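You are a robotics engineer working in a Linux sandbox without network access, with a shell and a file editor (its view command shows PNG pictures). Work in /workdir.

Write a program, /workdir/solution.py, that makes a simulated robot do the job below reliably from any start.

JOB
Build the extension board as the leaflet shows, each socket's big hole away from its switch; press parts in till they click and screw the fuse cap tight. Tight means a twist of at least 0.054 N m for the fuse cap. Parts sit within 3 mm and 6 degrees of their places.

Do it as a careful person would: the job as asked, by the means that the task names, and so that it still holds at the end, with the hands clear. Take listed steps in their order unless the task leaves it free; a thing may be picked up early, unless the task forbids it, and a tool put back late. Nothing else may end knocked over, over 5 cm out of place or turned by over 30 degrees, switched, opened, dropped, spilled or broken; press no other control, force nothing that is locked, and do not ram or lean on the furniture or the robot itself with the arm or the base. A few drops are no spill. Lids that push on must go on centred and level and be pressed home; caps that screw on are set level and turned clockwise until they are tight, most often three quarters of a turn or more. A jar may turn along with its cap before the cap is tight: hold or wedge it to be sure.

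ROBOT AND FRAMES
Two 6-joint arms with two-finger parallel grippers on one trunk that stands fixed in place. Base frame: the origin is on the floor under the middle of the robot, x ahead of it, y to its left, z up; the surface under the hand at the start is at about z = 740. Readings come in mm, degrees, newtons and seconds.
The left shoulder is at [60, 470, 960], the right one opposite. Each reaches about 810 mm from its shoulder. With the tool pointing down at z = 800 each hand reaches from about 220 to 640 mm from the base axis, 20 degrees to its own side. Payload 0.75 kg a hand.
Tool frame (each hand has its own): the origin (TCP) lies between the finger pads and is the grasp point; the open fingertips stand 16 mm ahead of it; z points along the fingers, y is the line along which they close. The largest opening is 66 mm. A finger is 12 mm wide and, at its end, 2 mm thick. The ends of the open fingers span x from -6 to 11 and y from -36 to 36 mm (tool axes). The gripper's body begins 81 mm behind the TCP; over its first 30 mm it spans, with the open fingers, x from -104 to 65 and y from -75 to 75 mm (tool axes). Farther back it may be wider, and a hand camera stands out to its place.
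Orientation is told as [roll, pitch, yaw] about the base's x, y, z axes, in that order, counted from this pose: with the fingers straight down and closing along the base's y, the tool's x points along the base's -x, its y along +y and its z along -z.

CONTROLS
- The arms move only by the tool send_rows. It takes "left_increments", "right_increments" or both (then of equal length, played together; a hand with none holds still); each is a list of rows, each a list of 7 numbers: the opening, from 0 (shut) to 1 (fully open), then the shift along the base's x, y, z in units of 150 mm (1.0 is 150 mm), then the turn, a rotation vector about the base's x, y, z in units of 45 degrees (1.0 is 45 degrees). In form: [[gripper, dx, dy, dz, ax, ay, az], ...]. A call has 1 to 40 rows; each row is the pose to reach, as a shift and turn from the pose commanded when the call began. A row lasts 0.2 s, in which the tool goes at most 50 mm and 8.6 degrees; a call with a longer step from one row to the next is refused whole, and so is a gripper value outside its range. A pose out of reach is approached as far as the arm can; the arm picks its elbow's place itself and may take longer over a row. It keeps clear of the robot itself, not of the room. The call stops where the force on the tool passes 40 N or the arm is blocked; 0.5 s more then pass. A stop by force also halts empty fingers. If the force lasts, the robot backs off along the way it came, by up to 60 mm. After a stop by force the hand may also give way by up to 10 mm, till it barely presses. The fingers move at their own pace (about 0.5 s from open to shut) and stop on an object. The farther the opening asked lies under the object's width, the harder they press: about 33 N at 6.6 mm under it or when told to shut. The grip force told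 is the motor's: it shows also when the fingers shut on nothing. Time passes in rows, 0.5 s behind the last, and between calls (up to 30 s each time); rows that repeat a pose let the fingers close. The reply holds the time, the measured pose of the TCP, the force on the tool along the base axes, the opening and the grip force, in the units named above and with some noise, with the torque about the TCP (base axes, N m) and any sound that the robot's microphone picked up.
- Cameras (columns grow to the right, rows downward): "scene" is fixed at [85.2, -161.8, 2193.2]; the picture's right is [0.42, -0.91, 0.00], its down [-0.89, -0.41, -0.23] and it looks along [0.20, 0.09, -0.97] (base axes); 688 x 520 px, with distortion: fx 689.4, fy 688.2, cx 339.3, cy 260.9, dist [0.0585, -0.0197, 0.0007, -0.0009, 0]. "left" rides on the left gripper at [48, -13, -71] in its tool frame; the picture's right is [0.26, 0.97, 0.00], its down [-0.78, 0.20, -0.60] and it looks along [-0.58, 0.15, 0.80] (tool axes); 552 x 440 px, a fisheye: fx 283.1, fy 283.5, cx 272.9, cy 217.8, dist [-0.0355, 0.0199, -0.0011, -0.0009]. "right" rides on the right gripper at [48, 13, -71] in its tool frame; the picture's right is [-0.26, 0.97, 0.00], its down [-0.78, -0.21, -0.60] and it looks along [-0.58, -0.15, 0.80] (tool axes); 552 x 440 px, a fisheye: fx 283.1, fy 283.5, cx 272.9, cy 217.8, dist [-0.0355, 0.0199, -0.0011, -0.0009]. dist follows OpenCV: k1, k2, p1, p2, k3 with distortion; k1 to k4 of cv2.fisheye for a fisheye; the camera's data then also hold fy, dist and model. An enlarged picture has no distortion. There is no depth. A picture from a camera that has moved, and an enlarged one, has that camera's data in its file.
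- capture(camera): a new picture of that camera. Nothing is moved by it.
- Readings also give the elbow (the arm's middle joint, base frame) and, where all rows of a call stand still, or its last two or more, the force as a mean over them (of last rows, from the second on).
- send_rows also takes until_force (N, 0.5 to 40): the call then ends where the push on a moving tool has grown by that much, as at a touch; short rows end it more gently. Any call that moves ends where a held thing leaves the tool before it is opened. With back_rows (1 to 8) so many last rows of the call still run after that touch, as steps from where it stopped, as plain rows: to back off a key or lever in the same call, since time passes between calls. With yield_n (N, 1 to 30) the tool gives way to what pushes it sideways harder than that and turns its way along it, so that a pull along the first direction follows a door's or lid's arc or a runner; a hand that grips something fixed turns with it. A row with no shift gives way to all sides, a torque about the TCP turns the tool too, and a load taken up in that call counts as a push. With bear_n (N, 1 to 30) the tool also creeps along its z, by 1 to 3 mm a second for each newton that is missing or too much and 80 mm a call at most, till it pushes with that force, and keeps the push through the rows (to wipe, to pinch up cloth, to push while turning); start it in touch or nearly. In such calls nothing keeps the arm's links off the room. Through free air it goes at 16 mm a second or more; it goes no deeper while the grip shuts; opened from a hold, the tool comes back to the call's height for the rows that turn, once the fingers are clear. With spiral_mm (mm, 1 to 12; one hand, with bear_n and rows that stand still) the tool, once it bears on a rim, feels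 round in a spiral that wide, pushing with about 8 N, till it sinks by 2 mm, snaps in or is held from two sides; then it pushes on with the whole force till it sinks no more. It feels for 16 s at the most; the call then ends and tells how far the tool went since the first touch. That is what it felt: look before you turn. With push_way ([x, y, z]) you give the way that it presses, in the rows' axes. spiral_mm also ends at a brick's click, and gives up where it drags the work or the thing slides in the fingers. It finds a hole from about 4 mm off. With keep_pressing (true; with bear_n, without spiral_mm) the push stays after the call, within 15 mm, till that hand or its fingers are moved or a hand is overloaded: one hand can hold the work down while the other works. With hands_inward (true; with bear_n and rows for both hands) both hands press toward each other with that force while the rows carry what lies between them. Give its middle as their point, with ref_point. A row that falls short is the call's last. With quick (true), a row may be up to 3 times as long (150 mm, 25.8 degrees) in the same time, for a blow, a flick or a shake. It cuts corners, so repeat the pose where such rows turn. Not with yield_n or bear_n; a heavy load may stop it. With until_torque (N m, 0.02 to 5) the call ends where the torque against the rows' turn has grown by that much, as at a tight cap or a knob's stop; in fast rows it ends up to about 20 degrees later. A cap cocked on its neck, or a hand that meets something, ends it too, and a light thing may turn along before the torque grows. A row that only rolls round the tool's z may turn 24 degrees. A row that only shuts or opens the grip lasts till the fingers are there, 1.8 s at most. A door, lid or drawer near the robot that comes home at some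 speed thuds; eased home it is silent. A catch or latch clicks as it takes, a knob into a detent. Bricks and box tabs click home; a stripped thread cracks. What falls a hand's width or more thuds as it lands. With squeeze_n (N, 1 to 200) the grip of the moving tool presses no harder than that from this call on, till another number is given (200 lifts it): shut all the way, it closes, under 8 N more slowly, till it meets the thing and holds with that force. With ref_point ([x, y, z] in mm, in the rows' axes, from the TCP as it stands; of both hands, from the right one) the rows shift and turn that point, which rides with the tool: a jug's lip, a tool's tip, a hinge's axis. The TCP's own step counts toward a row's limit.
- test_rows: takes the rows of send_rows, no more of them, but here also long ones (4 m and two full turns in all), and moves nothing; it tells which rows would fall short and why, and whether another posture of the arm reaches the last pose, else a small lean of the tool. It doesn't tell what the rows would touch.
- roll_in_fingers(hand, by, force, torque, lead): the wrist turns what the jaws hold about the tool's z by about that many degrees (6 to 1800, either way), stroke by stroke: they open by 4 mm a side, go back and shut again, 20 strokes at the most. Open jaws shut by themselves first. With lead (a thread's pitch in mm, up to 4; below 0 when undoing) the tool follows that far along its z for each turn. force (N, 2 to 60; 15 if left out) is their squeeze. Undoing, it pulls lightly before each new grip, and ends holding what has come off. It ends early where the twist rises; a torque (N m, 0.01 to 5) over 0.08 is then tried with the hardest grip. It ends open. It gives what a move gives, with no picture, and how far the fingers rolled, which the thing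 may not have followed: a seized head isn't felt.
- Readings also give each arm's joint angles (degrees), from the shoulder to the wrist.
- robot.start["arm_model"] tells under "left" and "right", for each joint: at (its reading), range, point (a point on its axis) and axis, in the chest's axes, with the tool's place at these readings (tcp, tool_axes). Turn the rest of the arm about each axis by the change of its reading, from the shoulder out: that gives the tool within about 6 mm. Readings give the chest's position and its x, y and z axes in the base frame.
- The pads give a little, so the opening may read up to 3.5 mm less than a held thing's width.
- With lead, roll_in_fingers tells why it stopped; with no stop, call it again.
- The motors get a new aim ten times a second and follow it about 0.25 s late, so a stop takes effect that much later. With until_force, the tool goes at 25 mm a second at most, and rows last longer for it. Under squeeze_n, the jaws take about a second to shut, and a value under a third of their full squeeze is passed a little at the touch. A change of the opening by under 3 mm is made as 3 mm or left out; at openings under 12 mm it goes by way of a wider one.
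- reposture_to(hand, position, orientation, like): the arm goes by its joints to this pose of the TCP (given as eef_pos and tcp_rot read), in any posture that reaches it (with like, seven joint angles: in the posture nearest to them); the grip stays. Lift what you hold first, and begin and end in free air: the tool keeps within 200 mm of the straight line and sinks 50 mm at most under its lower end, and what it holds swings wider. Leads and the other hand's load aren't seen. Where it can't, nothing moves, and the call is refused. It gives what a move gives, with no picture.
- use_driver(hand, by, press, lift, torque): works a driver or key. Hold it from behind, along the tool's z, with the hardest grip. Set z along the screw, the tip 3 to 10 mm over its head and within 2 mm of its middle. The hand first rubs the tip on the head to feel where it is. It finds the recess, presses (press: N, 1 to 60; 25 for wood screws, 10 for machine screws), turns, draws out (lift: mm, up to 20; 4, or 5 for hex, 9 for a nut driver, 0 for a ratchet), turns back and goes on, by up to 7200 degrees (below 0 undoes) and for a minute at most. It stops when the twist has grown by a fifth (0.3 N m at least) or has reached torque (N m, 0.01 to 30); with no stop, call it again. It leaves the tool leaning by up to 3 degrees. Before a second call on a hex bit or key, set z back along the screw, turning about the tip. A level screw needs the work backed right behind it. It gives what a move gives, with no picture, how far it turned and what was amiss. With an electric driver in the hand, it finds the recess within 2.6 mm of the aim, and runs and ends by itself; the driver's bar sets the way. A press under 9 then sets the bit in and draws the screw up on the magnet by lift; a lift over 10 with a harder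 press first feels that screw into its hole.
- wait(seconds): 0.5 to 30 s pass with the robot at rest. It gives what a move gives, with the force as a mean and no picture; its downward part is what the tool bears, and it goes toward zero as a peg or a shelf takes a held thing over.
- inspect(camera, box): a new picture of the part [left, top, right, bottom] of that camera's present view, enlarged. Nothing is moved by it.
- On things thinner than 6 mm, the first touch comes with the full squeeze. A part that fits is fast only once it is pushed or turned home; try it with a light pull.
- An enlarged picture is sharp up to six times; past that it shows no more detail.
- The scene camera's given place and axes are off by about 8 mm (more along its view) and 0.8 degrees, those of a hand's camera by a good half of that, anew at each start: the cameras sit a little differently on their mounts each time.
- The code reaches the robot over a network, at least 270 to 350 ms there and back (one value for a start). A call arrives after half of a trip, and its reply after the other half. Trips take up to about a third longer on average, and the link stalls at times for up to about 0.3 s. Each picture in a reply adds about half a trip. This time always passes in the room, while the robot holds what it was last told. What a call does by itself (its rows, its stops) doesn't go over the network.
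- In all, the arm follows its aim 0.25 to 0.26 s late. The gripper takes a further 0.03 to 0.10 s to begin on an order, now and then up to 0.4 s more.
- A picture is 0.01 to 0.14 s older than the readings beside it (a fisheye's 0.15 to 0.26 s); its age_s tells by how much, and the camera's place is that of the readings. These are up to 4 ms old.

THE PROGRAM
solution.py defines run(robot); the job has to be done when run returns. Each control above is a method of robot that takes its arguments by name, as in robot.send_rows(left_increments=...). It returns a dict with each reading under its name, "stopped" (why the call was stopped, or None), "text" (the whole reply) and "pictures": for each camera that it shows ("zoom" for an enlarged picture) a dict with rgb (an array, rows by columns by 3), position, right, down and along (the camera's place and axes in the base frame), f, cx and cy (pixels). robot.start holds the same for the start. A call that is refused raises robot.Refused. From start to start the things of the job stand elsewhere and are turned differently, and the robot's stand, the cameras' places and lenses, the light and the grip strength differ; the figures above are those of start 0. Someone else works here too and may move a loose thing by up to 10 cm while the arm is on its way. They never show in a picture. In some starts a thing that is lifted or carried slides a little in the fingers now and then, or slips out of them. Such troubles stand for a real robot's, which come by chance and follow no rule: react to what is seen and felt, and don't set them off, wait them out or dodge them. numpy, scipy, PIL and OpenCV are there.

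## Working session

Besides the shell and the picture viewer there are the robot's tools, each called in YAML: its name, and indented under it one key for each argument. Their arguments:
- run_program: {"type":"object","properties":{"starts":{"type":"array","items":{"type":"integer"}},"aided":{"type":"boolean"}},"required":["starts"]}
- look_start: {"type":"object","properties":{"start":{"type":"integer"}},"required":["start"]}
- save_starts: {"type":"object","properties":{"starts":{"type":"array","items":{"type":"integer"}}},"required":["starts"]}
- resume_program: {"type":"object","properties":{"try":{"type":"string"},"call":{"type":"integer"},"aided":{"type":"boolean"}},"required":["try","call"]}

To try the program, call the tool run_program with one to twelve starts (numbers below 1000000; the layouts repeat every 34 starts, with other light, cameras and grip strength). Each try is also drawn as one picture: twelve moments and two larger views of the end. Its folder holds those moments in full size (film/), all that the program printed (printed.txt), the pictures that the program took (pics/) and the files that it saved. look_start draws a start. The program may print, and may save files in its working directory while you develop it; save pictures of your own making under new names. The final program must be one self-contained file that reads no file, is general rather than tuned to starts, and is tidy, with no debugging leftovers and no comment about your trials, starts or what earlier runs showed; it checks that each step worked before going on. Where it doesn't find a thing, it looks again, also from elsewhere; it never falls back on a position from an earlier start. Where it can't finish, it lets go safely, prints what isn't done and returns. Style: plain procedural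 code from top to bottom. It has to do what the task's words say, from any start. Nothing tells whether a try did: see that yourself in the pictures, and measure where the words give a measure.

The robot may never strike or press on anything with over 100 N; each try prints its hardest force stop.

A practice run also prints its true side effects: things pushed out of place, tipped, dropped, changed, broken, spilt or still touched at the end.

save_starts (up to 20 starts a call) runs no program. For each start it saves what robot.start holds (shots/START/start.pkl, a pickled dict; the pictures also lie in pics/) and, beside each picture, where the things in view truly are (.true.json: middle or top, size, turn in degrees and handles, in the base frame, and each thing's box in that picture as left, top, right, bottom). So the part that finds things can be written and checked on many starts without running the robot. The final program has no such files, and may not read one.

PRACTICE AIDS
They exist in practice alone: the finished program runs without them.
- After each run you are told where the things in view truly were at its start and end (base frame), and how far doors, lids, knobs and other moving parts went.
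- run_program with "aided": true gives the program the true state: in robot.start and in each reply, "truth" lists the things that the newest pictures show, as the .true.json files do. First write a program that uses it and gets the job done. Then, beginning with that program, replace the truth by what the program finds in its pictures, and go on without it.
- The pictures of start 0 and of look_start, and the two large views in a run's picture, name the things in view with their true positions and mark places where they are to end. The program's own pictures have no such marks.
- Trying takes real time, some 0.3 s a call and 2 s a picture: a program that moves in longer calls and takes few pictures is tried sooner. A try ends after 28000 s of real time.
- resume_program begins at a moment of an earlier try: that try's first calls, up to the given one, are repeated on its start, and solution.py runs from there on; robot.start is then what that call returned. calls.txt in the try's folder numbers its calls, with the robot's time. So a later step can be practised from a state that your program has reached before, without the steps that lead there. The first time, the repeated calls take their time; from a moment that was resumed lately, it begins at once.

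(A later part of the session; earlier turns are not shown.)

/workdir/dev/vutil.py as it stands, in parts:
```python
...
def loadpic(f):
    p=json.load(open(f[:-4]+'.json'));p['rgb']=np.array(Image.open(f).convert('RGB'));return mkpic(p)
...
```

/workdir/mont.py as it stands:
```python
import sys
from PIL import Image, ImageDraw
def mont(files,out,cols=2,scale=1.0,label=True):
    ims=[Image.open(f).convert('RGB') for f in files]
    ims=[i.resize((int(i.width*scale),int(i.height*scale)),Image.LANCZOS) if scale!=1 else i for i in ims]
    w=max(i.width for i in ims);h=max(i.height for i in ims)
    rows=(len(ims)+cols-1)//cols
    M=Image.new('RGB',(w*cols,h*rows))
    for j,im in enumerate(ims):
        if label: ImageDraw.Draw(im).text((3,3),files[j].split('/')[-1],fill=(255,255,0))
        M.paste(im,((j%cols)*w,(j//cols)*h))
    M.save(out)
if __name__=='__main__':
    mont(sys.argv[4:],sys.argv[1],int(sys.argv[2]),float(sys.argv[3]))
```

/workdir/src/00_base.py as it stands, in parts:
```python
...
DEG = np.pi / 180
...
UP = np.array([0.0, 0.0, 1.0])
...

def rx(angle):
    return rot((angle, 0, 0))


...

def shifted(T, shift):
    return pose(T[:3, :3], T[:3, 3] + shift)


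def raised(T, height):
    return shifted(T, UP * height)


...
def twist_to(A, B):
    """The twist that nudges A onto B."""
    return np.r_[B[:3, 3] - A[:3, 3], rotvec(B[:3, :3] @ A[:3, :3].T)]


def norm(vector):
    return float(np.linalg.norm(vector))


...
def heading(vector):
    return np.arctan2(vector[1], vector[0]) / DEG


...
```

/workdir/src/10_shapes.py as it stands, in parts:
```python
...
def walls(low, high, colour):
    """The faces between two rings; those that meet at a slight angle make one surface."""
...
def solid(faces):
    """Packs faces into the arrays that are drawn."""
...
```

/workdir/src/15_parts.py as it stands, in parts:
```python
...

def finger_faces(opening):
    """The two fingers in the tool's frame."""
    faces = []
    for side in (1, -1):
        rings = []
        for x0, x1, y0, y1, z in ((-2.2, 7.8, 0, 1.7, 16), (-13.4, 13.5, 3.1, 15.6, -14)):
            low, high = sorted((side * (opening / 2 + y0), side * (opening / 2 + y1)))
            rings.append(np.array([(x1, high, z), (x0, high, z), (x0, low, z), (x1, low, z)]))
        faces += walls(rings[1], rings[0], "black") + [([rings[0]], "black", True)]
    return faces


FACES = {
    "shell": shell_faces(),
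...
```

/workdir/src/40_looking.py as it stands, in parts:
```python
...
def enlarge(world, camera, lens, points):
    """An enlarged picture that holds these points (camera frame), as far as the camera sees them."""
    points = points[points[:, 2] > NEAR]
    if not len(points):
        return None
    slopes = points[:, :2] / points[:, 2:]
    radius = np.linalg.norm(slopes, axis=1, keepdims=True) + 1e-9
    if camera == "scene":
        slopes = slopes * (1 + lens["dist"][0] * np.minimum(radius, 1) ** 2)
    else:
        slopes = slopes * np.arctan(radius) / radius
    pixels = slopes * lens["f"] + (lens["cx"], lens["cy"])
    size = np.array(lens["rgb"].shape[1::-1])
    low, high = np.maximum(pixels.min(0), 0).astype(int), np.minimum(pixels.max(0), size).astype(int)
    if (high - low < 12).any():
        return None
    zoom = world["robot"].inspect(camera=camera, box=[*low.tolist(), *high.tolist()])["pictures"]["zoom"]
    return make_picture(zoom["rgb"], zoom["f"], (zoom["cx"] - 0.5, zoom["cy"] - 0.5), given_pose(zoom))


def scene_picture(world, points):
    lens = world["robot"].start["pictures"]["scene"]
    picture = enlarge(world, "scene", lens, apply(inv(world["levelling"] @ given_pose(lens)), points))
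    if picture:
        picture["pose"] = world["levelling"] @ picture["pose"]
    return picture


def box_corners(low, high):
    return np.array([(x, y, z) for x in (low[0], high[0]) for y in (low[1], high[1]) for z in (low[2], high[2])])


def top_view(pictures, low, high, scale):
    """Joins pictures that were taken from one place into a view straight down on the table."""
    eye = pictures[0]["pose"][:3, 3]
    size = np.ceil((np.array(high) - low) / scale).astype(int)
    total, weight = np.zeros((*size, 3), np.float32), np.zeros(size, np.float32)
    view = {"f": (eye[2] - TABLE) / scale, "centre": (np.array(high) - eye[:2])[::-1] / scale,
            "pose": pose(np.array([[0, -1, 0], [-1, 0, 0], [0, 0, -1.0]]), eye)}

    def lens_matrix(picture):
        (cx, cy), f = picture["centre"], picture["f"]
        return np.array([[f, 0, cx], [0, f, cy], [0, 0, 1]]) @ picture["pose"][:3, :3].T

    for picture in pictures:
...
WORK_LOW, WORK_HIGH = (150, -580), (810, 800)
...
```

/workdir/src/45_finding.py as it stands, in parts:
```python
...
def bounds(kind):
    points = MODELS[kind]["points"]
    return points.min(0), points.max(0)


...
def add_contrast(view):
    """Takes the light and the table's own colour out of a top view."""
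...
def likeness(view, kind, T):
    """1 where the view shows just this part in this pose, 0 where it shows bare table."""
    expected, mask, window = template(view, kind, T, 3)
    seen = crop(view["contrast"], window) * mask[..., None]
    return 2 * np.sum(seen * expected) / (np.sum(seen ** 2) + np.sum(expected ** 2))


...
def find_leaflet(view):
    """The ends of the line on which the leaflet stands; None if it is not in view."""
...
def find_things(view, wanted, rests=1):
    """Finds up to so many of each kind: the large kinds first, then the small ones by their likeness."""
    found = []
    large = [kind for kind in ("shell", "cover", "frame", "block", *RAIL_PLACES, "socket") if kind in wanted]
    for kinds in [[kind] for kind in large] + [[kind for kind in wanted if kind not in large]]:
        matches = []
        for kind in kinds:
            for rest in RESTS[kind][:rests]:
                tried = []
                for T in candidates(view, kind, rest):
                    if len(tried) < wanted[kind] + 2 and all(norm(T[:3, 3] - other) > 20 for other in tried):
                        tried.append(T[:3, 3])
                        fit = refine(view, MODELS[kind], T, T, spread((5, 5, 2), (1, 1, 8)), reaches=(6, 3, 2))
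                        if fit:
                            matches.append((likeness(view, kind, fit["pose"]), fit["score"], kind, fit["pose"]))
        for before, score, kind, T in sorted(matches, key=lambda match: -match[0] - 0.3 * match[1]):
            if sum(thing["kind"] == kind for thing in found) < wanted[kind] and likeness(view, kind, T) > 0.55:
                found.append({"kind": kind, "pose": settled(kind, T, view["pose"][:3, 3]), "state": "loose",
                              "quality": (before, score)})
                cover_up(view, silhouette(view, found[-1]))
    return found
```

```bash
cd /workdir && cp -r src src_old && python3 - <<'EOF'
s=open('src/00_base.py').read()
a=s.index('def rx(angle)');b=s.index('def shifted')
s=s[:a]+'''def turn(axis, angle):
    """Rotation about one axis. Like the functions below it, it also takes whole arrays."""
    angle = np.asarray(angle) * DEG
    R = np.zeros((*angle.shape, 3, 3))
    i, j = (axis + 1) % 3, (axis + 2) % 3
    R[..., axis, axis] = 1
    R[..., i, i] = R[..., j, j] = np.cos(angle)
    R[..., j, i] = np.sin(angle)
    R[..., i, j] = -R[..., j, i]
    return R


def rx(angle):
    return turn(0, angle)


def ry(angle):
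    return turn(1, angle)


def rz(angle):
    return turn(2, angle)


def pose(R=np.eye(3), p=(0, 0, 0)):
    T = np.zeros((*np.broadcast_shapes(R.shape[:-2], np.shape(p)[:-1]), 4, 4))
    T[..., :3, :3], T[..., :3, 3], T[..., 3, 3] = R, p, 1
    return T


def at(x, y, z, yaw=0.0):
    return pose(rz(yaw), (x, y, z))


def inv(T):
    R = T[..., :3, :3].swapaxes(-1, -2)
    return pose(R, -(R @ T[..., :3, 3:])[..., 0])


def apply(T, points):
    return np.asarray(points, float) @ T[..., :3, :3].swapaxes(-1, -2) + (T[:, None, :3, 3] if T.ndim > 2 else T[:3, 3])


'''+s[b:]
s=s.replace('return pose(T[:3, :3], T[:3, 3] + shift)','return pose(T[..., :3, :3], T[..., :3, 3] + shift)')
s=s.replace('return shifted(T, UP * height)','return shifted(T, np.multiply.outer(height, UP))')
s=s.replace('return np.arctan2(vector[1], vector[0]) / DEG','vector = np.asarray(vector)\n    return np.arctan2(vector[..., 1], vector[..., 0]) / DEG')
open('src/00_base.py','w').write(s)
EOF
cat > src/30_arms.py <<'EOF'
# ---------------------------------------------------------------- the arms
# Joint angles are those that the motors read. An arm's calibration turns them into true poses.
# The joints are soft, so a motor's aim has to lead the joint by its friction, sag and load.

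SHOULDERS = {"left": np.array([60.0, 470.0, 960.0]), "right": np.array([60.0, -470.0, 960.0])}
UPPER_ARM = np.array([59.55, 0.0, 300.0])
FOREARM, WRIST = 300.0, 199.8
DOWN = np.diag([-1.0, 1.0, -1.0])
LOWEST = np.array([-165.0, -95.0, 22.0, -130.0, 16.0, -166.0])
HIGHEST = np.array([165.0, 66.0, 165.0, 130.0, 119.0, 166.0])
STIFFNESS = np.array([80.0, 80.0, 80.0, 20.0, 30.0, 10.0])
FULL_OPENING = 66.0


def forward(hand, q):
    R = rz(q[..., 0]) @ ry(q[..., 1])
    p = SHOULDERS[hand] + R @ UPPER_ARM
    R = R @ ry(q[..., 2])
    p = p + R[..., 2] * FOREARM
    R = R @ rz(q[..., 3]) @ ry(q[..., 4]) @ rz(q[..., 5])
    return pose(R, p + R[..., 2] * WRIST)


def backward(hand, T):
    """The joint angles for a pose, with the elbow up; the arm is stretched if it is too far."""
    wrist = T[..., :3, 3] - T[..., :3, 2] * WRIST - SHOULDERS[hand]
    upper, crank = np.hypot(UPPER_ARM[0], UPPER_ARM[2]), np.arctan2(UPPER_ARM[0], UPPER_ARM[2])
    cosine = np.clip(((wrist ** 2).sum(-1) - upper ** 2 - FOREARM ** 2) / (2 * upper * FOREARM), -1, 1)
    bend = np.arccos(cosine)
    lean = (np.arctan2(np.hypot(wrist[..., 0], wrist[..., 1]), wrist[..., 2]) - crank
            - np.arctan2(FOREARM * np.sin(bend), upper + FOREARM * cosine))
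    q = [heading(wrist), lean / DEG, (bend + crank) / DEG]
    M = ry(-q[1] - q[2]) @ rz(-q[0]) @ T[..., :3, :3]
    return np.stack(q + [heading(M[..., 2]), np.arccos(np.clip(M[..., 2, 2], -1, 1)) / DEG,
                         heading(M[..., 2, :2] * (-1, 1))], -1)


def leeway(q):
    """How far the joint angles lie within their ranges."""
    return np.minimum(q - LOWEST, HIGHEST - q).min(-1)


def true_pose(arm, q):
    return arm["foot"] @ forward(arm["hand"], q + arm["offsets"])


def tool_pose(arm):
    return true_pose(arm, arm["joints"])


def joints_for(arm, T):
    return backward(arm["hand"], inv(arm["foot"]) @ T) - arm["offsets"]


def lag(q, way):
    """By how much the aims lead the joints while these move this way (-1 to 1 for each)."""
    load = 0.84 * np.sin((q[1] + 11) * DEG) + 0.62 * np.sin((q[1] + q[2]) * DEG)
    load += 0.07 * (ry(q[1] + q[2]) @ rz(q[3]) @ ry(q[4]))[0, 2]
    friction = np.array([0.15, 0.15 + 0.6 * abs(load), 0.36, 0.17, 0.21, 0.1])
    return np.array([0, -0.03 - load, -0.42, 0, 0, 0]) + friction * way


def strain(arm, q, point, force):
    """By how much the aims lead the joints while this point of the tool pushes with a force."""
    local = apply(inv(true_pose(arm, q)), point)
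    motion = (apply(true_pose(arm, q + np.eye(6) * 0.01), local[None])[:, 0] - point) / (10 * DEG)
    return motion @ force / STIFFNESS / DEG


def given_pose(picture):
    axes = np.array([picture["right"], picture["down"], picture["along"]]).T
    return pose(Rotation.from_matrix(axes).as_matrix(), picture["position"])


def read_pose(reply, hand):
    roll, pitch, yaw = reply[hand + "_tcp_rot"]
    return pose(rz(yaw) @ ry(pitch) @ rx(roll) @ DOWN, reply[hand + "_eef_pos"])


def take_readings(world, reply):
    for hand, arm in world["arms"].items():
        arm["joints"] = backward(hand, read_pose(reply, hand))
        arm["opening"] = reply[hand + "_opening"]
        arm["force"] = np.array(reply[hand + "_wrist_force"])
    return reply


def new_arm(start, hand):
    lens = start["pictures"][hand]
    return {"hand": hand, "offsets": np.zeros(6), "foot": np.eye(4), "lens error": np.eye(4), "lens": lens,
            "camera": inv(read_pose(start, hand)) @ given_pose(lens),
            "aim": None, "grip": FULL_OPENING, "held": None}


def reposture(world, arm, q):
    """Goes to joint angles through free air. Afterwards the commanded pose is known again."""
    T = forward(arm["hand"], q)
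    sign = -1 if arm["hand"] == "left" else 1
    reply = world["robot"].reposture_to(
        hand=arm["hand"], position=T[:3, 3].tolist(),
        orientation=Rotation.from_matrix(T[:3, :3] @ DOWN).as_euler("xyz", degrees=True).tolist(),
        like=[float(angle) for angle in (sign * q[0], q[1], 0, q[2], sign * q[3], q[4], sign * q[5])])
    arm["aim"] = q
    return take_readings(world, reply)


def play(world, arm, aims, **options):
    """Sends the motors through these aims, one to a row or more where the step is long."""
    hand = arm["hand"]
    path = [arm["aim"]]
    for q in aims:
        count = 1
        while True:
            steps = np.linspace(path[-1], q, count + 1)
            poses = forward(hand, steps)
            twists = [twist_to(A, B) for A, B in zip(poses, poses[1:])]
            longest = max(max(norm(twist[:3]) / 46, norm(twist[3:]) / 8.2) for twist in twists)
            if longest <= 1:
                break
            count = max(count + 1, int(count * longest))
        path += list(steps[1:])
    text = ""
    for first in range(0, len(path) - 1, 40):
        poses = forward(hand, np.array(path[first:first + 41]))
        rows = [[arm["grip"] / FULL_OPENING, *(twist_to(poses[0], T) / np.repeat((150, 45), 3)).tolist()]
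                for T in poses[1:]]
        reply = take_readings(world, world["robot"].send_rows(**{hand + "_increments": rows}, **options))
        arm["aim"] = path[first + len(rows)]
        text += reply["text"]
        if reply["stopped"] or "out of reach" in reply["text"]:
            arm["lost"] = True
            break
    return {**reply, "text": text}


EOF
cat > dev/t6.py <<'EOF'
exec(open('dev/vutil.py').read())
q=np.array([[10,20,80,30,60,-100.],[-50,40,40,-30,100,150]])
print(backward('left',forward('left',q)),backward('left',forward('left',q[0])))
L=pickle.load(open('runs/007_start0/log.pkl','rb'));print(L[5][2]['text'])
EOF
python3 dev/t6.py; cat dev/a5.py; ls runs/008_start0 runs/009_start0; cat dev/kin0.py | sed -n 30,90p
```

```text
[[  10.   20.   80.   30.   60. -100.]
 [ -50.   40.   40.  -30.  100.  150.]] [  10.   20.   80.   30.   60. -100.]
time_s: 16.7
left_eef_pos: [330.4, 558.8, 1003.3]
left_tcp_rot: [-0.7, 0.2, 19.8]
left_wrist_force: [1.1, 0.5, -0.3]
left_mean force: [1.57, 0.85, 0.01]
left_moment: [0.01, -0.03, -0.02]
left_opening: 9.9
left_gripper_force: 0.0
left_joint angles: [-18.7, -12.7, 0.0, 114.8, 0.7, 78.2, 0.9]
left_elbow: [52.9, 468.0, 1266.0]
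right_eef_pos: [328.9, -559.9, 1000.5]
right_tcp_rot: [0.7, 0.7, -19.9]
right_wrist_force: [2.9, -1.0, 0.3]
right_mean force: [2.95, -0.87, 0.55]
right_moment: [0.01, 0.11, 0.03]
right_opening: 66.1
right_gripper_force: 0.1
right_joint angles: [-18.9, -12.5, 0.0, 115.1, 0.7, 78.1, 0.8]
right_elbow: [54.1, -468.0, 1266.0]
left joints allow a turn about the tool's z of: [170.0, -170.0]
chest position: [0.1, 0.0, 960.0]
chest axes: [[1.0, 0.0, 0.0], [0.0, 1.0, 0.0], [0.0, 0.0, 1.0]]
exec(open('dev/a2.py').read().split("if __name__")[0])
for f in sorted(glob.glob('runs/007*/log.pkl')):
    log=pickle.load(open(f,'rb'))
    for h in HANDS:
        E=[];Tq=[];Dr=[]
        for hh,path,r,kw in log:
            if hh!=h or len(path)<6: continue
            q=K.ik(h,K.read_pose(r,h));qc=K.ik(h,path[-1]);q0=K.ik(h,path[0])
            a,p,T=chain(h,q)
            F=np.array(r[h+'_wrist_force']);M=np.array(r[h+'_moment'])
            tau=np.array([np.dot(a[i],np.cross((T[:3,3]-p[i])/1000,F)+M) for i in range(6)])
            E.append(qc-q);Tq.append(tau);Dr.append(qc-q0)
        E=np.array(E);Tq=np.array(Tq);Dr=np.array(Dr)
        k=[np.polyfit(E[:,i],Tq[:,i],1) for i in range(6)]
        print(f[8:16],h[0],'k',np.array([x[0] for x in k]),'c',np.array([x[1] for x in k]),'res',np.array([np.std(Tq[:,i]-np.polyval(k[i],E[:,i])) for i in range(6)]))
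        print('       e+',np.array([np.median(E[Dr[:,i]>3,i]) for i in range(6)]),'e-',np.array([np.median(E[Dr[:,i]<-3,i]) for i in range(6)]),'sd',np.array([np.std(E[Dr[:,i]>3,i]) for i in range(6)]))
print(log[20][2]['text'])
runs/008_start0:
calls.txt
film
film.png
pics
printed.txt
rec.pkl
solution.py

runs/009_start0:
calls.txt
film
film.png
pics
printed.txt
rec.pkl
solution.py
    R=R@Ry(q[2]);p=p+R@[0,0,L2]
    R=R@Rz(q[3])@Ry(q[4])@Rz(q[5])
    return pose(R,p+R@[0,0,L3])
def wrap(a): return (a+180)%360-180
def ik(h,T,flip=False):
    w=T[:3,3]-T[:3,2]*L3-SH[h]
    q1=np.degrees(np.arctan2(w[1],w[0]));r=np.hypot(w[0],w[1]);d=np.linalg.norm(w)
    c=(d*d-L1*L1-L2*L2)/(2*L1*L2)
    if abs(c)>1: return None
    e=np.degrees(np.arccos(c))
    q2=np.degrees(np.arctan2(r,w[2])-np.arctan2(L2*np.sin(e*D),L1+L2*np.cos(e*D)))-A1
    q3=e+A1
    M=(Rz(q1)@Ry(q2+q3)).T@T[:3,:3]
    q5=np.degrees(np.arccos(np.clip(M[2,2],-1,1)));q4=np.degrees(np.arctan2(M[1,2],M[0,2]));q6=np.degrees(np.arctan2(M[2,1],-M[2,0]))
    if flip: q4,q5,q6=wrap(q4+180),-q5,wrap(q6+180)
    return np.array([q1,q2,q3,q4,q5,q6])
def read_q(r,h):
    a=r[h+'_joint angles'];s=-1 if h=='left' else 1
    return np.array([s*a[0],a[1],a[3],s*a[4],a[5],s*a[6]])
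def down(x,y,z,yaw=0,tilt=0):
    return pose(Rz(yaw)@Ry(tilt)@R0,(x,y,z))
class Arm:
    def __init__(s,robot):
        s.robot=robot;s.r=robot.start;s.cmd={h:read_pose(s.r,h) for h in SH};s.g={h:1.0 for h in SH};s.log=[]
    def row(s,h,T):
        c=s.cmd[h]
        return [s.g[h],*((T[:3,3]-c[:3,3])/150),*(rotvec(T[:3,:3]@c[:3,:3].T)/D/45)]
    def send(s,h,Ts,**kw):
        for i in range(0,len(Ts),40):
            part=Ts[i:i+40]
            s.r=s.robot.send_rows(**{h+'_increments':[[float(x) for x in s.row(h,T)] for T in part]},**kw)
            s.cmd[h]=part[-1]
            s.log.append((h,[T.copy() for T in part],{k:v for k,v in s.r.items() if k not in('pictures','truth')},kw))
            if s.r['stopped']: print('STOP',s.r['stopped']);break
        return s.r
    def line(s,h,T,step=35,turn=7,hold=0,**kw):
        c=s.cmd[h];v=rotvec(T[:3,:3]@c[:3,:3].T);d=T[:3,3]-c[:3,3]
        n=max(1,int(np.ceil(max(np.linalg.norm(d)/step,np.linalg.norm(v)/D/turn))))
        return s.send(h,[pose(rot(v*k/n)@c[:3,:3],c[:3,3]+d*k/n) for k in range(1,n+1)]+[T]*hold,**kw)
    def joint(s,h,T,hold=2,flip=False):
        q0=ik(h,s.cmd[h]);q1=ik(h,T,flip)
        assert q1 is not None and (q1>LO).all() and (q1<HI).all(),q1
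        n=1
        while True:
            Ts=[fk(h,q0+(q1-q0)*k/n) for k in range(n+1)]
            if all(np.linalg.norm(a[:3,3]-b[:3,3])<45 and np.linalg.norm(rotvec(a[:3,:3]@b[:3,:3].T))<8*D for a,b in zip(Ts,Ts[1:])): break
            n+=1
        return s.send(h,Ts[1:]+[T]*hold)
def scene_px(robot,P):
    import cv2
    c=robot.start['pictures']['scene']
    R=np.array([c['right'],c['down'],c['along']]);X=(np.array(P,float)-c['position'])@R.T
    K=np.array([[c['f'],0,c['cx']],[0,c['fy'],c['cy']],[0,0,1]])
    return cv2.projectPoints(X.reshape(-1,3),np.zeros(3),np.zeros(3),K,np.array(c['dist'],float))[0].reshape(-1,2)
def scene_zoom(robot,P,w):
    u,v=scene_px(robot,P)[0]
    u=np.clip(u,w/2,688-w/2);v=np.clip(v,w*.375,520-w*.375)
    return robot.inspect(camera='scene',box=[int(u-w/2),int(v-w*.375),int(u+w/2),int(v+w*.375)])
def hand_cam(robot,h):
    c=robot.start['pictures'][h]
    return inv(read_pose(robot.start,h))@pose(np.array([c['right'],c['down'],c['along']]).T,c['position'])
```

```bash
cd /workdir && python3 - <<'EOF'
s=open('src/40_looking.py').read()
s=s.replace('''    zoom = world["robot"].inspect(camera=camera, box=[*low.tolist(), *high.tolist()])["pictures"]["zoom"]
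''','''    reply = world["robot"].inspect(camera=camera, box=[*low.tolist(), *high.tolist()])
    zoom = take_readings(world, reply)["pictures"]["zoom"]
''')
a=s.index('def scene_picture');b=s.index('def box_corners')
s=s[:a]+'''def scene_picture(world, points):
    lens = world["robot"].start["pictures"]["scene"]
    return enlarge(world, "scene", lens, apply(inv(given_pose(lens)), points))


def hand_picture(world, arm, points):
    picture = enlarge(world, arm["hand"], arm["lens"], apply(inv(tool_pose(arm) @ arm["camera"]), points))
    if picture:
        picture["mounted"] = inv(forward(arm["hand"], arm["joints"])) @ picture["pose"]
        picture["pose"] = tool_pose(arm) @ arm["lens error"] @ picture["mounted"]
    return picture


def fingers(arm):
    """The fingers as a thing that hides others."""
    return solid(finger_faces(arm["opening"])), tool_pose(arm)


def surroundings(kind, T, margin):
    low, high = bounds(kind)
    return apply(T, box_corners(low - margin, high + margin))


'''+s[b:]
open('src/40_looking.py','w').write(s)

s=open('src/15_parts.py').read()
a=s.index('def finger_faces');b=s.index('FACES = {')
s=s[:a]+'''# Sections of a finger in the tool's frame: z, its span in x, and its span outward from the pad.
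FINGER = np.array([(16, -2.2, 7.8, 0, 1.7), (-14, -13.4, 13.5, 3.1, 15.6), (-35, -30, 26, 4, 25),
                   (-80, -33, 28, 4, 30)])


def finger_faces(opening):
    """The ends of the two fingers in the tool's frame, a little larger than they are."""
    faces = []
    for side in (1, -1):
        rings = []
        for z, x0, x1, y0, y1 in FINGER[:2] + (1, -1.2, 1.2, -0.8, 1):
            low, high = sorted((side * (opening / 2 + y0), side * (opening / 2 + y1)))
            rings.append(np.array([(x1, high, z), (x0, high, z), (x0, low, z), (x1, low, z)]))
        faces += walls(rings[1], rings[0], "black") + [([rings[0]], "black", True)]
    return faces


'''+s[b:]
open('src/15_parts.py','w').write(s)

s=open('src/45_finding.py').read()
s=s.replace("likeness(view, kind, T) > 0.55:","likeness(view, kind, T) > 0.45 and score > 0.5:")
open('src/45_finding.py','w').write(s)
EOF
cat > dev/t7.py <<'EOF'
exec(open('dev/vutil.py').read())
for d in sys.argv[1:]:
    tiles=pickle.load(open(d+'/tiles.pkl','rb'))
    v=add_contrast(top_view(tiles,WORK_LOW,WORK_HIGH,1))
    F=find_things(v,{'shell':1})
    contrast=v['contrast']
    white = np.uint8((contrast[..., 0] > 0.2) & (np.linalg.norm(contrast[..., 1:], axis=2) < 0.13))
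    white = cv2.morphologyEx(cv2.morphologyEx(white, cv2.MORPH_OPEN, np.ones((3, 3))), cv2.MORPH_CLOSE, np.ones((7, 7)))
    print(d,F[0]['pose'][:2,3].round(),v['pose'][:3,3].round(),find_leaflet(v).ravel().round())
v=add_contrast(top_view(pickle.load(open('runs/011_start4/tiles.pkl','rb')),WORK_LOW,WORK_HIGH,1))
p=loadpic('start0/pics/000_scene.png') 
c=json.load(open('start0/pics/000_scene.json'))
K=np.array([[c['f'],0,c['cx']],[0,c['fy'],c['cy']],[0,0,1]])
def ray(u,v):
    x=cv2.undistortPoints(np.array([[[u,v]]],float),K,np.array(c['dist']))[0,0];return p['pose'][:3,:3]@np.r_[x,1]
eye=p['pose'][:3,3]
def hit(r,z): return eye+r*(z-eye[2])/r[2]
A,B=hit(ray(279,103),740),hit(ray(450,167),740);print(A,B,norm(A-B))
d=(B-A)/norm(B-A);r=ray(496,52)
t=np.dot(B-eye,d)/np.dot(r,d);print('top corner',eye+r*t-B)
EOF
python3 dev/t7.py runs/010_start{0,17} runs/011_start{1,4,8,9,11,14,24,25,31,32}
```

```text
runs/010_start0 [442.  10.] [  85. -162. 2193.] [ 696. -152.  678.  259.]
runs/010_start17 [491. 165.] [ 126. -621. 1377.] [755.  23. 739. 442.]
runs/011_start1 [385. 226.] [ 188.   -5. 1867.] [674. -54. 645. 377.]
runs/011_start4 [406.  95.] [ -210. -1096.  2174.] [675. -31. 658. 379.]
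runs/011_start8 [434. 174.] [ 146.  251. 1810.] [666. -72. 700.  73.]
runs/011_start9 [411.  26.] [ 190. -117. 1901.] [ 695. -100.  686.  322.]
runs/011_start11 [438. 114.] [ 122.  349. 1885.] [ 700. -191.  644.  229.]
runs/011_start14 [427. 112.] [  60.  -53. 1851.] [661.   1. 677. 412.]
runs/011_start24 [465. 249.] [ 195.  100. 1903.] [720. -39. 702. 380.]
runs/011_start25 [441. 165.] [ 128. -584. 1540.] [670. -37. 665. 379.]
runs/011_start31 [429. 179.] [  46.  168. 1882.] [680. -68. 687. 362.]
runs/011_start32 [429.  35.] [ -30.  -76. 1878.] [ 688. -162.  651.  257.]
[668.97 257.76 740.  ] [ 689.16 -155.69  740.  ] 413.9395122654228
top corner [228.16  11.15 120.42]
```

```bash
cd /workdir && python3 mont.py v/a.png 3 0.7 runs/011_start4/pics/000_scene.png runs/010_start17/pics/000_scene.png runs/011_start8/pics/000_scene.png; cat runs/011_start4/pics/000_scene.json; echo; python3 - <<'EOF'
from PIL import Image
Image.open('/workdir/runs/011_start4/pics/000_scene.png').resize((1376,1040)).save('/workdir/v/b.png')
EOF
```

```text
{"position": [-210.0, -1095.5, 2173.7], "right": [0.836, -0.5487, 0.0], "down": [-0.4007, -0.6105, -0.6832], "along": [0.3749, 0.5712, -0.7302], "f": 689.4, "cx": 339.3, "cy": 260.9, "fy": 688.2, "dist": [0.0585, -0.0197, 0.0007, -0.0009, 0], "model": "radial", "age_s": 0.056}
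```

View /workdir/v/b.png

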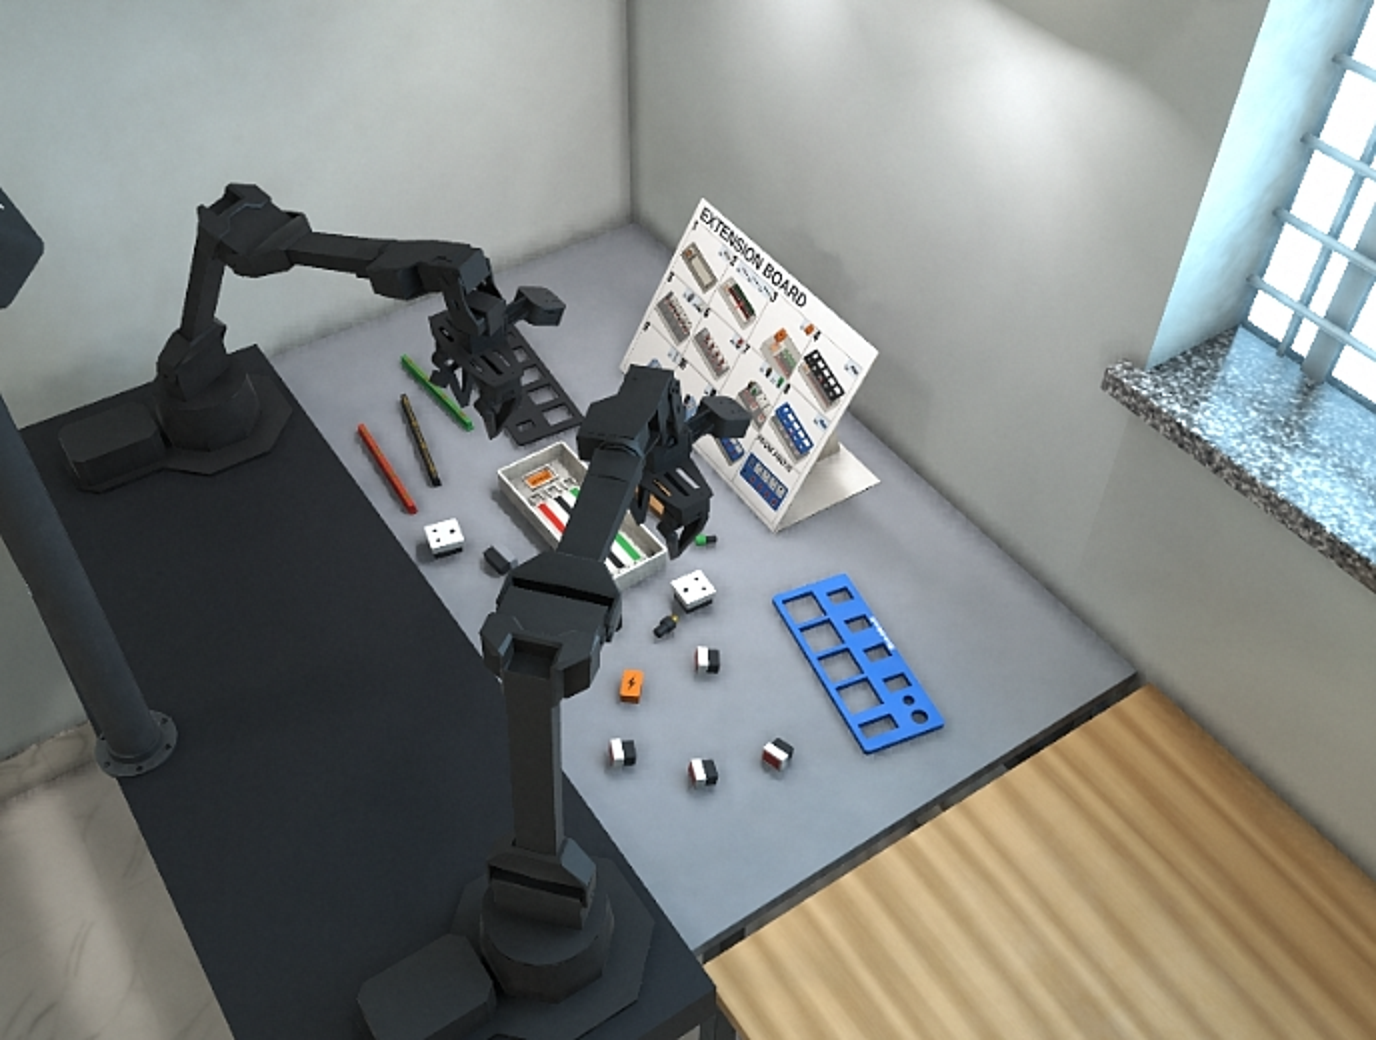

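```bash
cd /workdir && cat > dev/t7.py <<'EOF'
exec(open('dev/vutil.py').read())
p=loadpic('runs/011_start4/pics/000_scene.png') 
c=json.load(open('runs/011_start4/pics/000_scene.json'))
K=np.array([[c['f'],0,c['cx']],[0,c['fy'],c['cy']],[0,0,1]])
def ray(u,v):
    x=cv2.undistortPoints(np.array([[[u/2,v/2]]],float),K,np.array(c['dist']))[0,0];return p['pose'][:3,:3]@np.r_[x,1]
eye=p['pose'][:3,3]
def hit(r,z): return eye+r*(z-eye[2])/r[2]
A,B=hit(ray(620,365),740),hit(ray(778,532),740);print(A,B,norm(A-B))
d=(B-A)/norm(B-A)
for r,P in ((ray(878,352),B),(ray(701,198),A)):
    t=np.dot(P-eye,d)/np.dot(r,d);print('top corner',eye+r*t-P)
for z in (780,800,820,840): print(z,hit(ray(258,345),z),hit(ray(716,988),z),hit(ray(545,930),z+20),hit(ray(210,410),z+20))
EOF
python3 dev/t7.py
```

```text
[636.03 363.53 740.  ] [632.7  -67.72 740.  ] 431.2630506987403
top corner [143.85  -1.11 264.17]
top corner [150.99  -1.17 256.  ]
780 [164.44 671.93 780.  ] [ 171.42 -585.91  780.  ] [  50.04 -440.7   800.  ] [ 44.84 543.71 800.  ]
800 [159.07 646.57 800.  ] [ 165.95 -593.22  800.  ] [  46.25 -450.23  820.  ] [ 41.13 519.84 820.  ]
820 [153.7  621.21 820.  ] [ 160.48 -600.54  820.  ] [  42.46 -459.77  840.  ] [ 37.42 495.98 840.  ]
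840 [148.32 595.84 840.  ] [ 155.   -607.85  840.  ] [  38.68 -469.3   860.  ] [ 33.71 472.11 860.  ]
```

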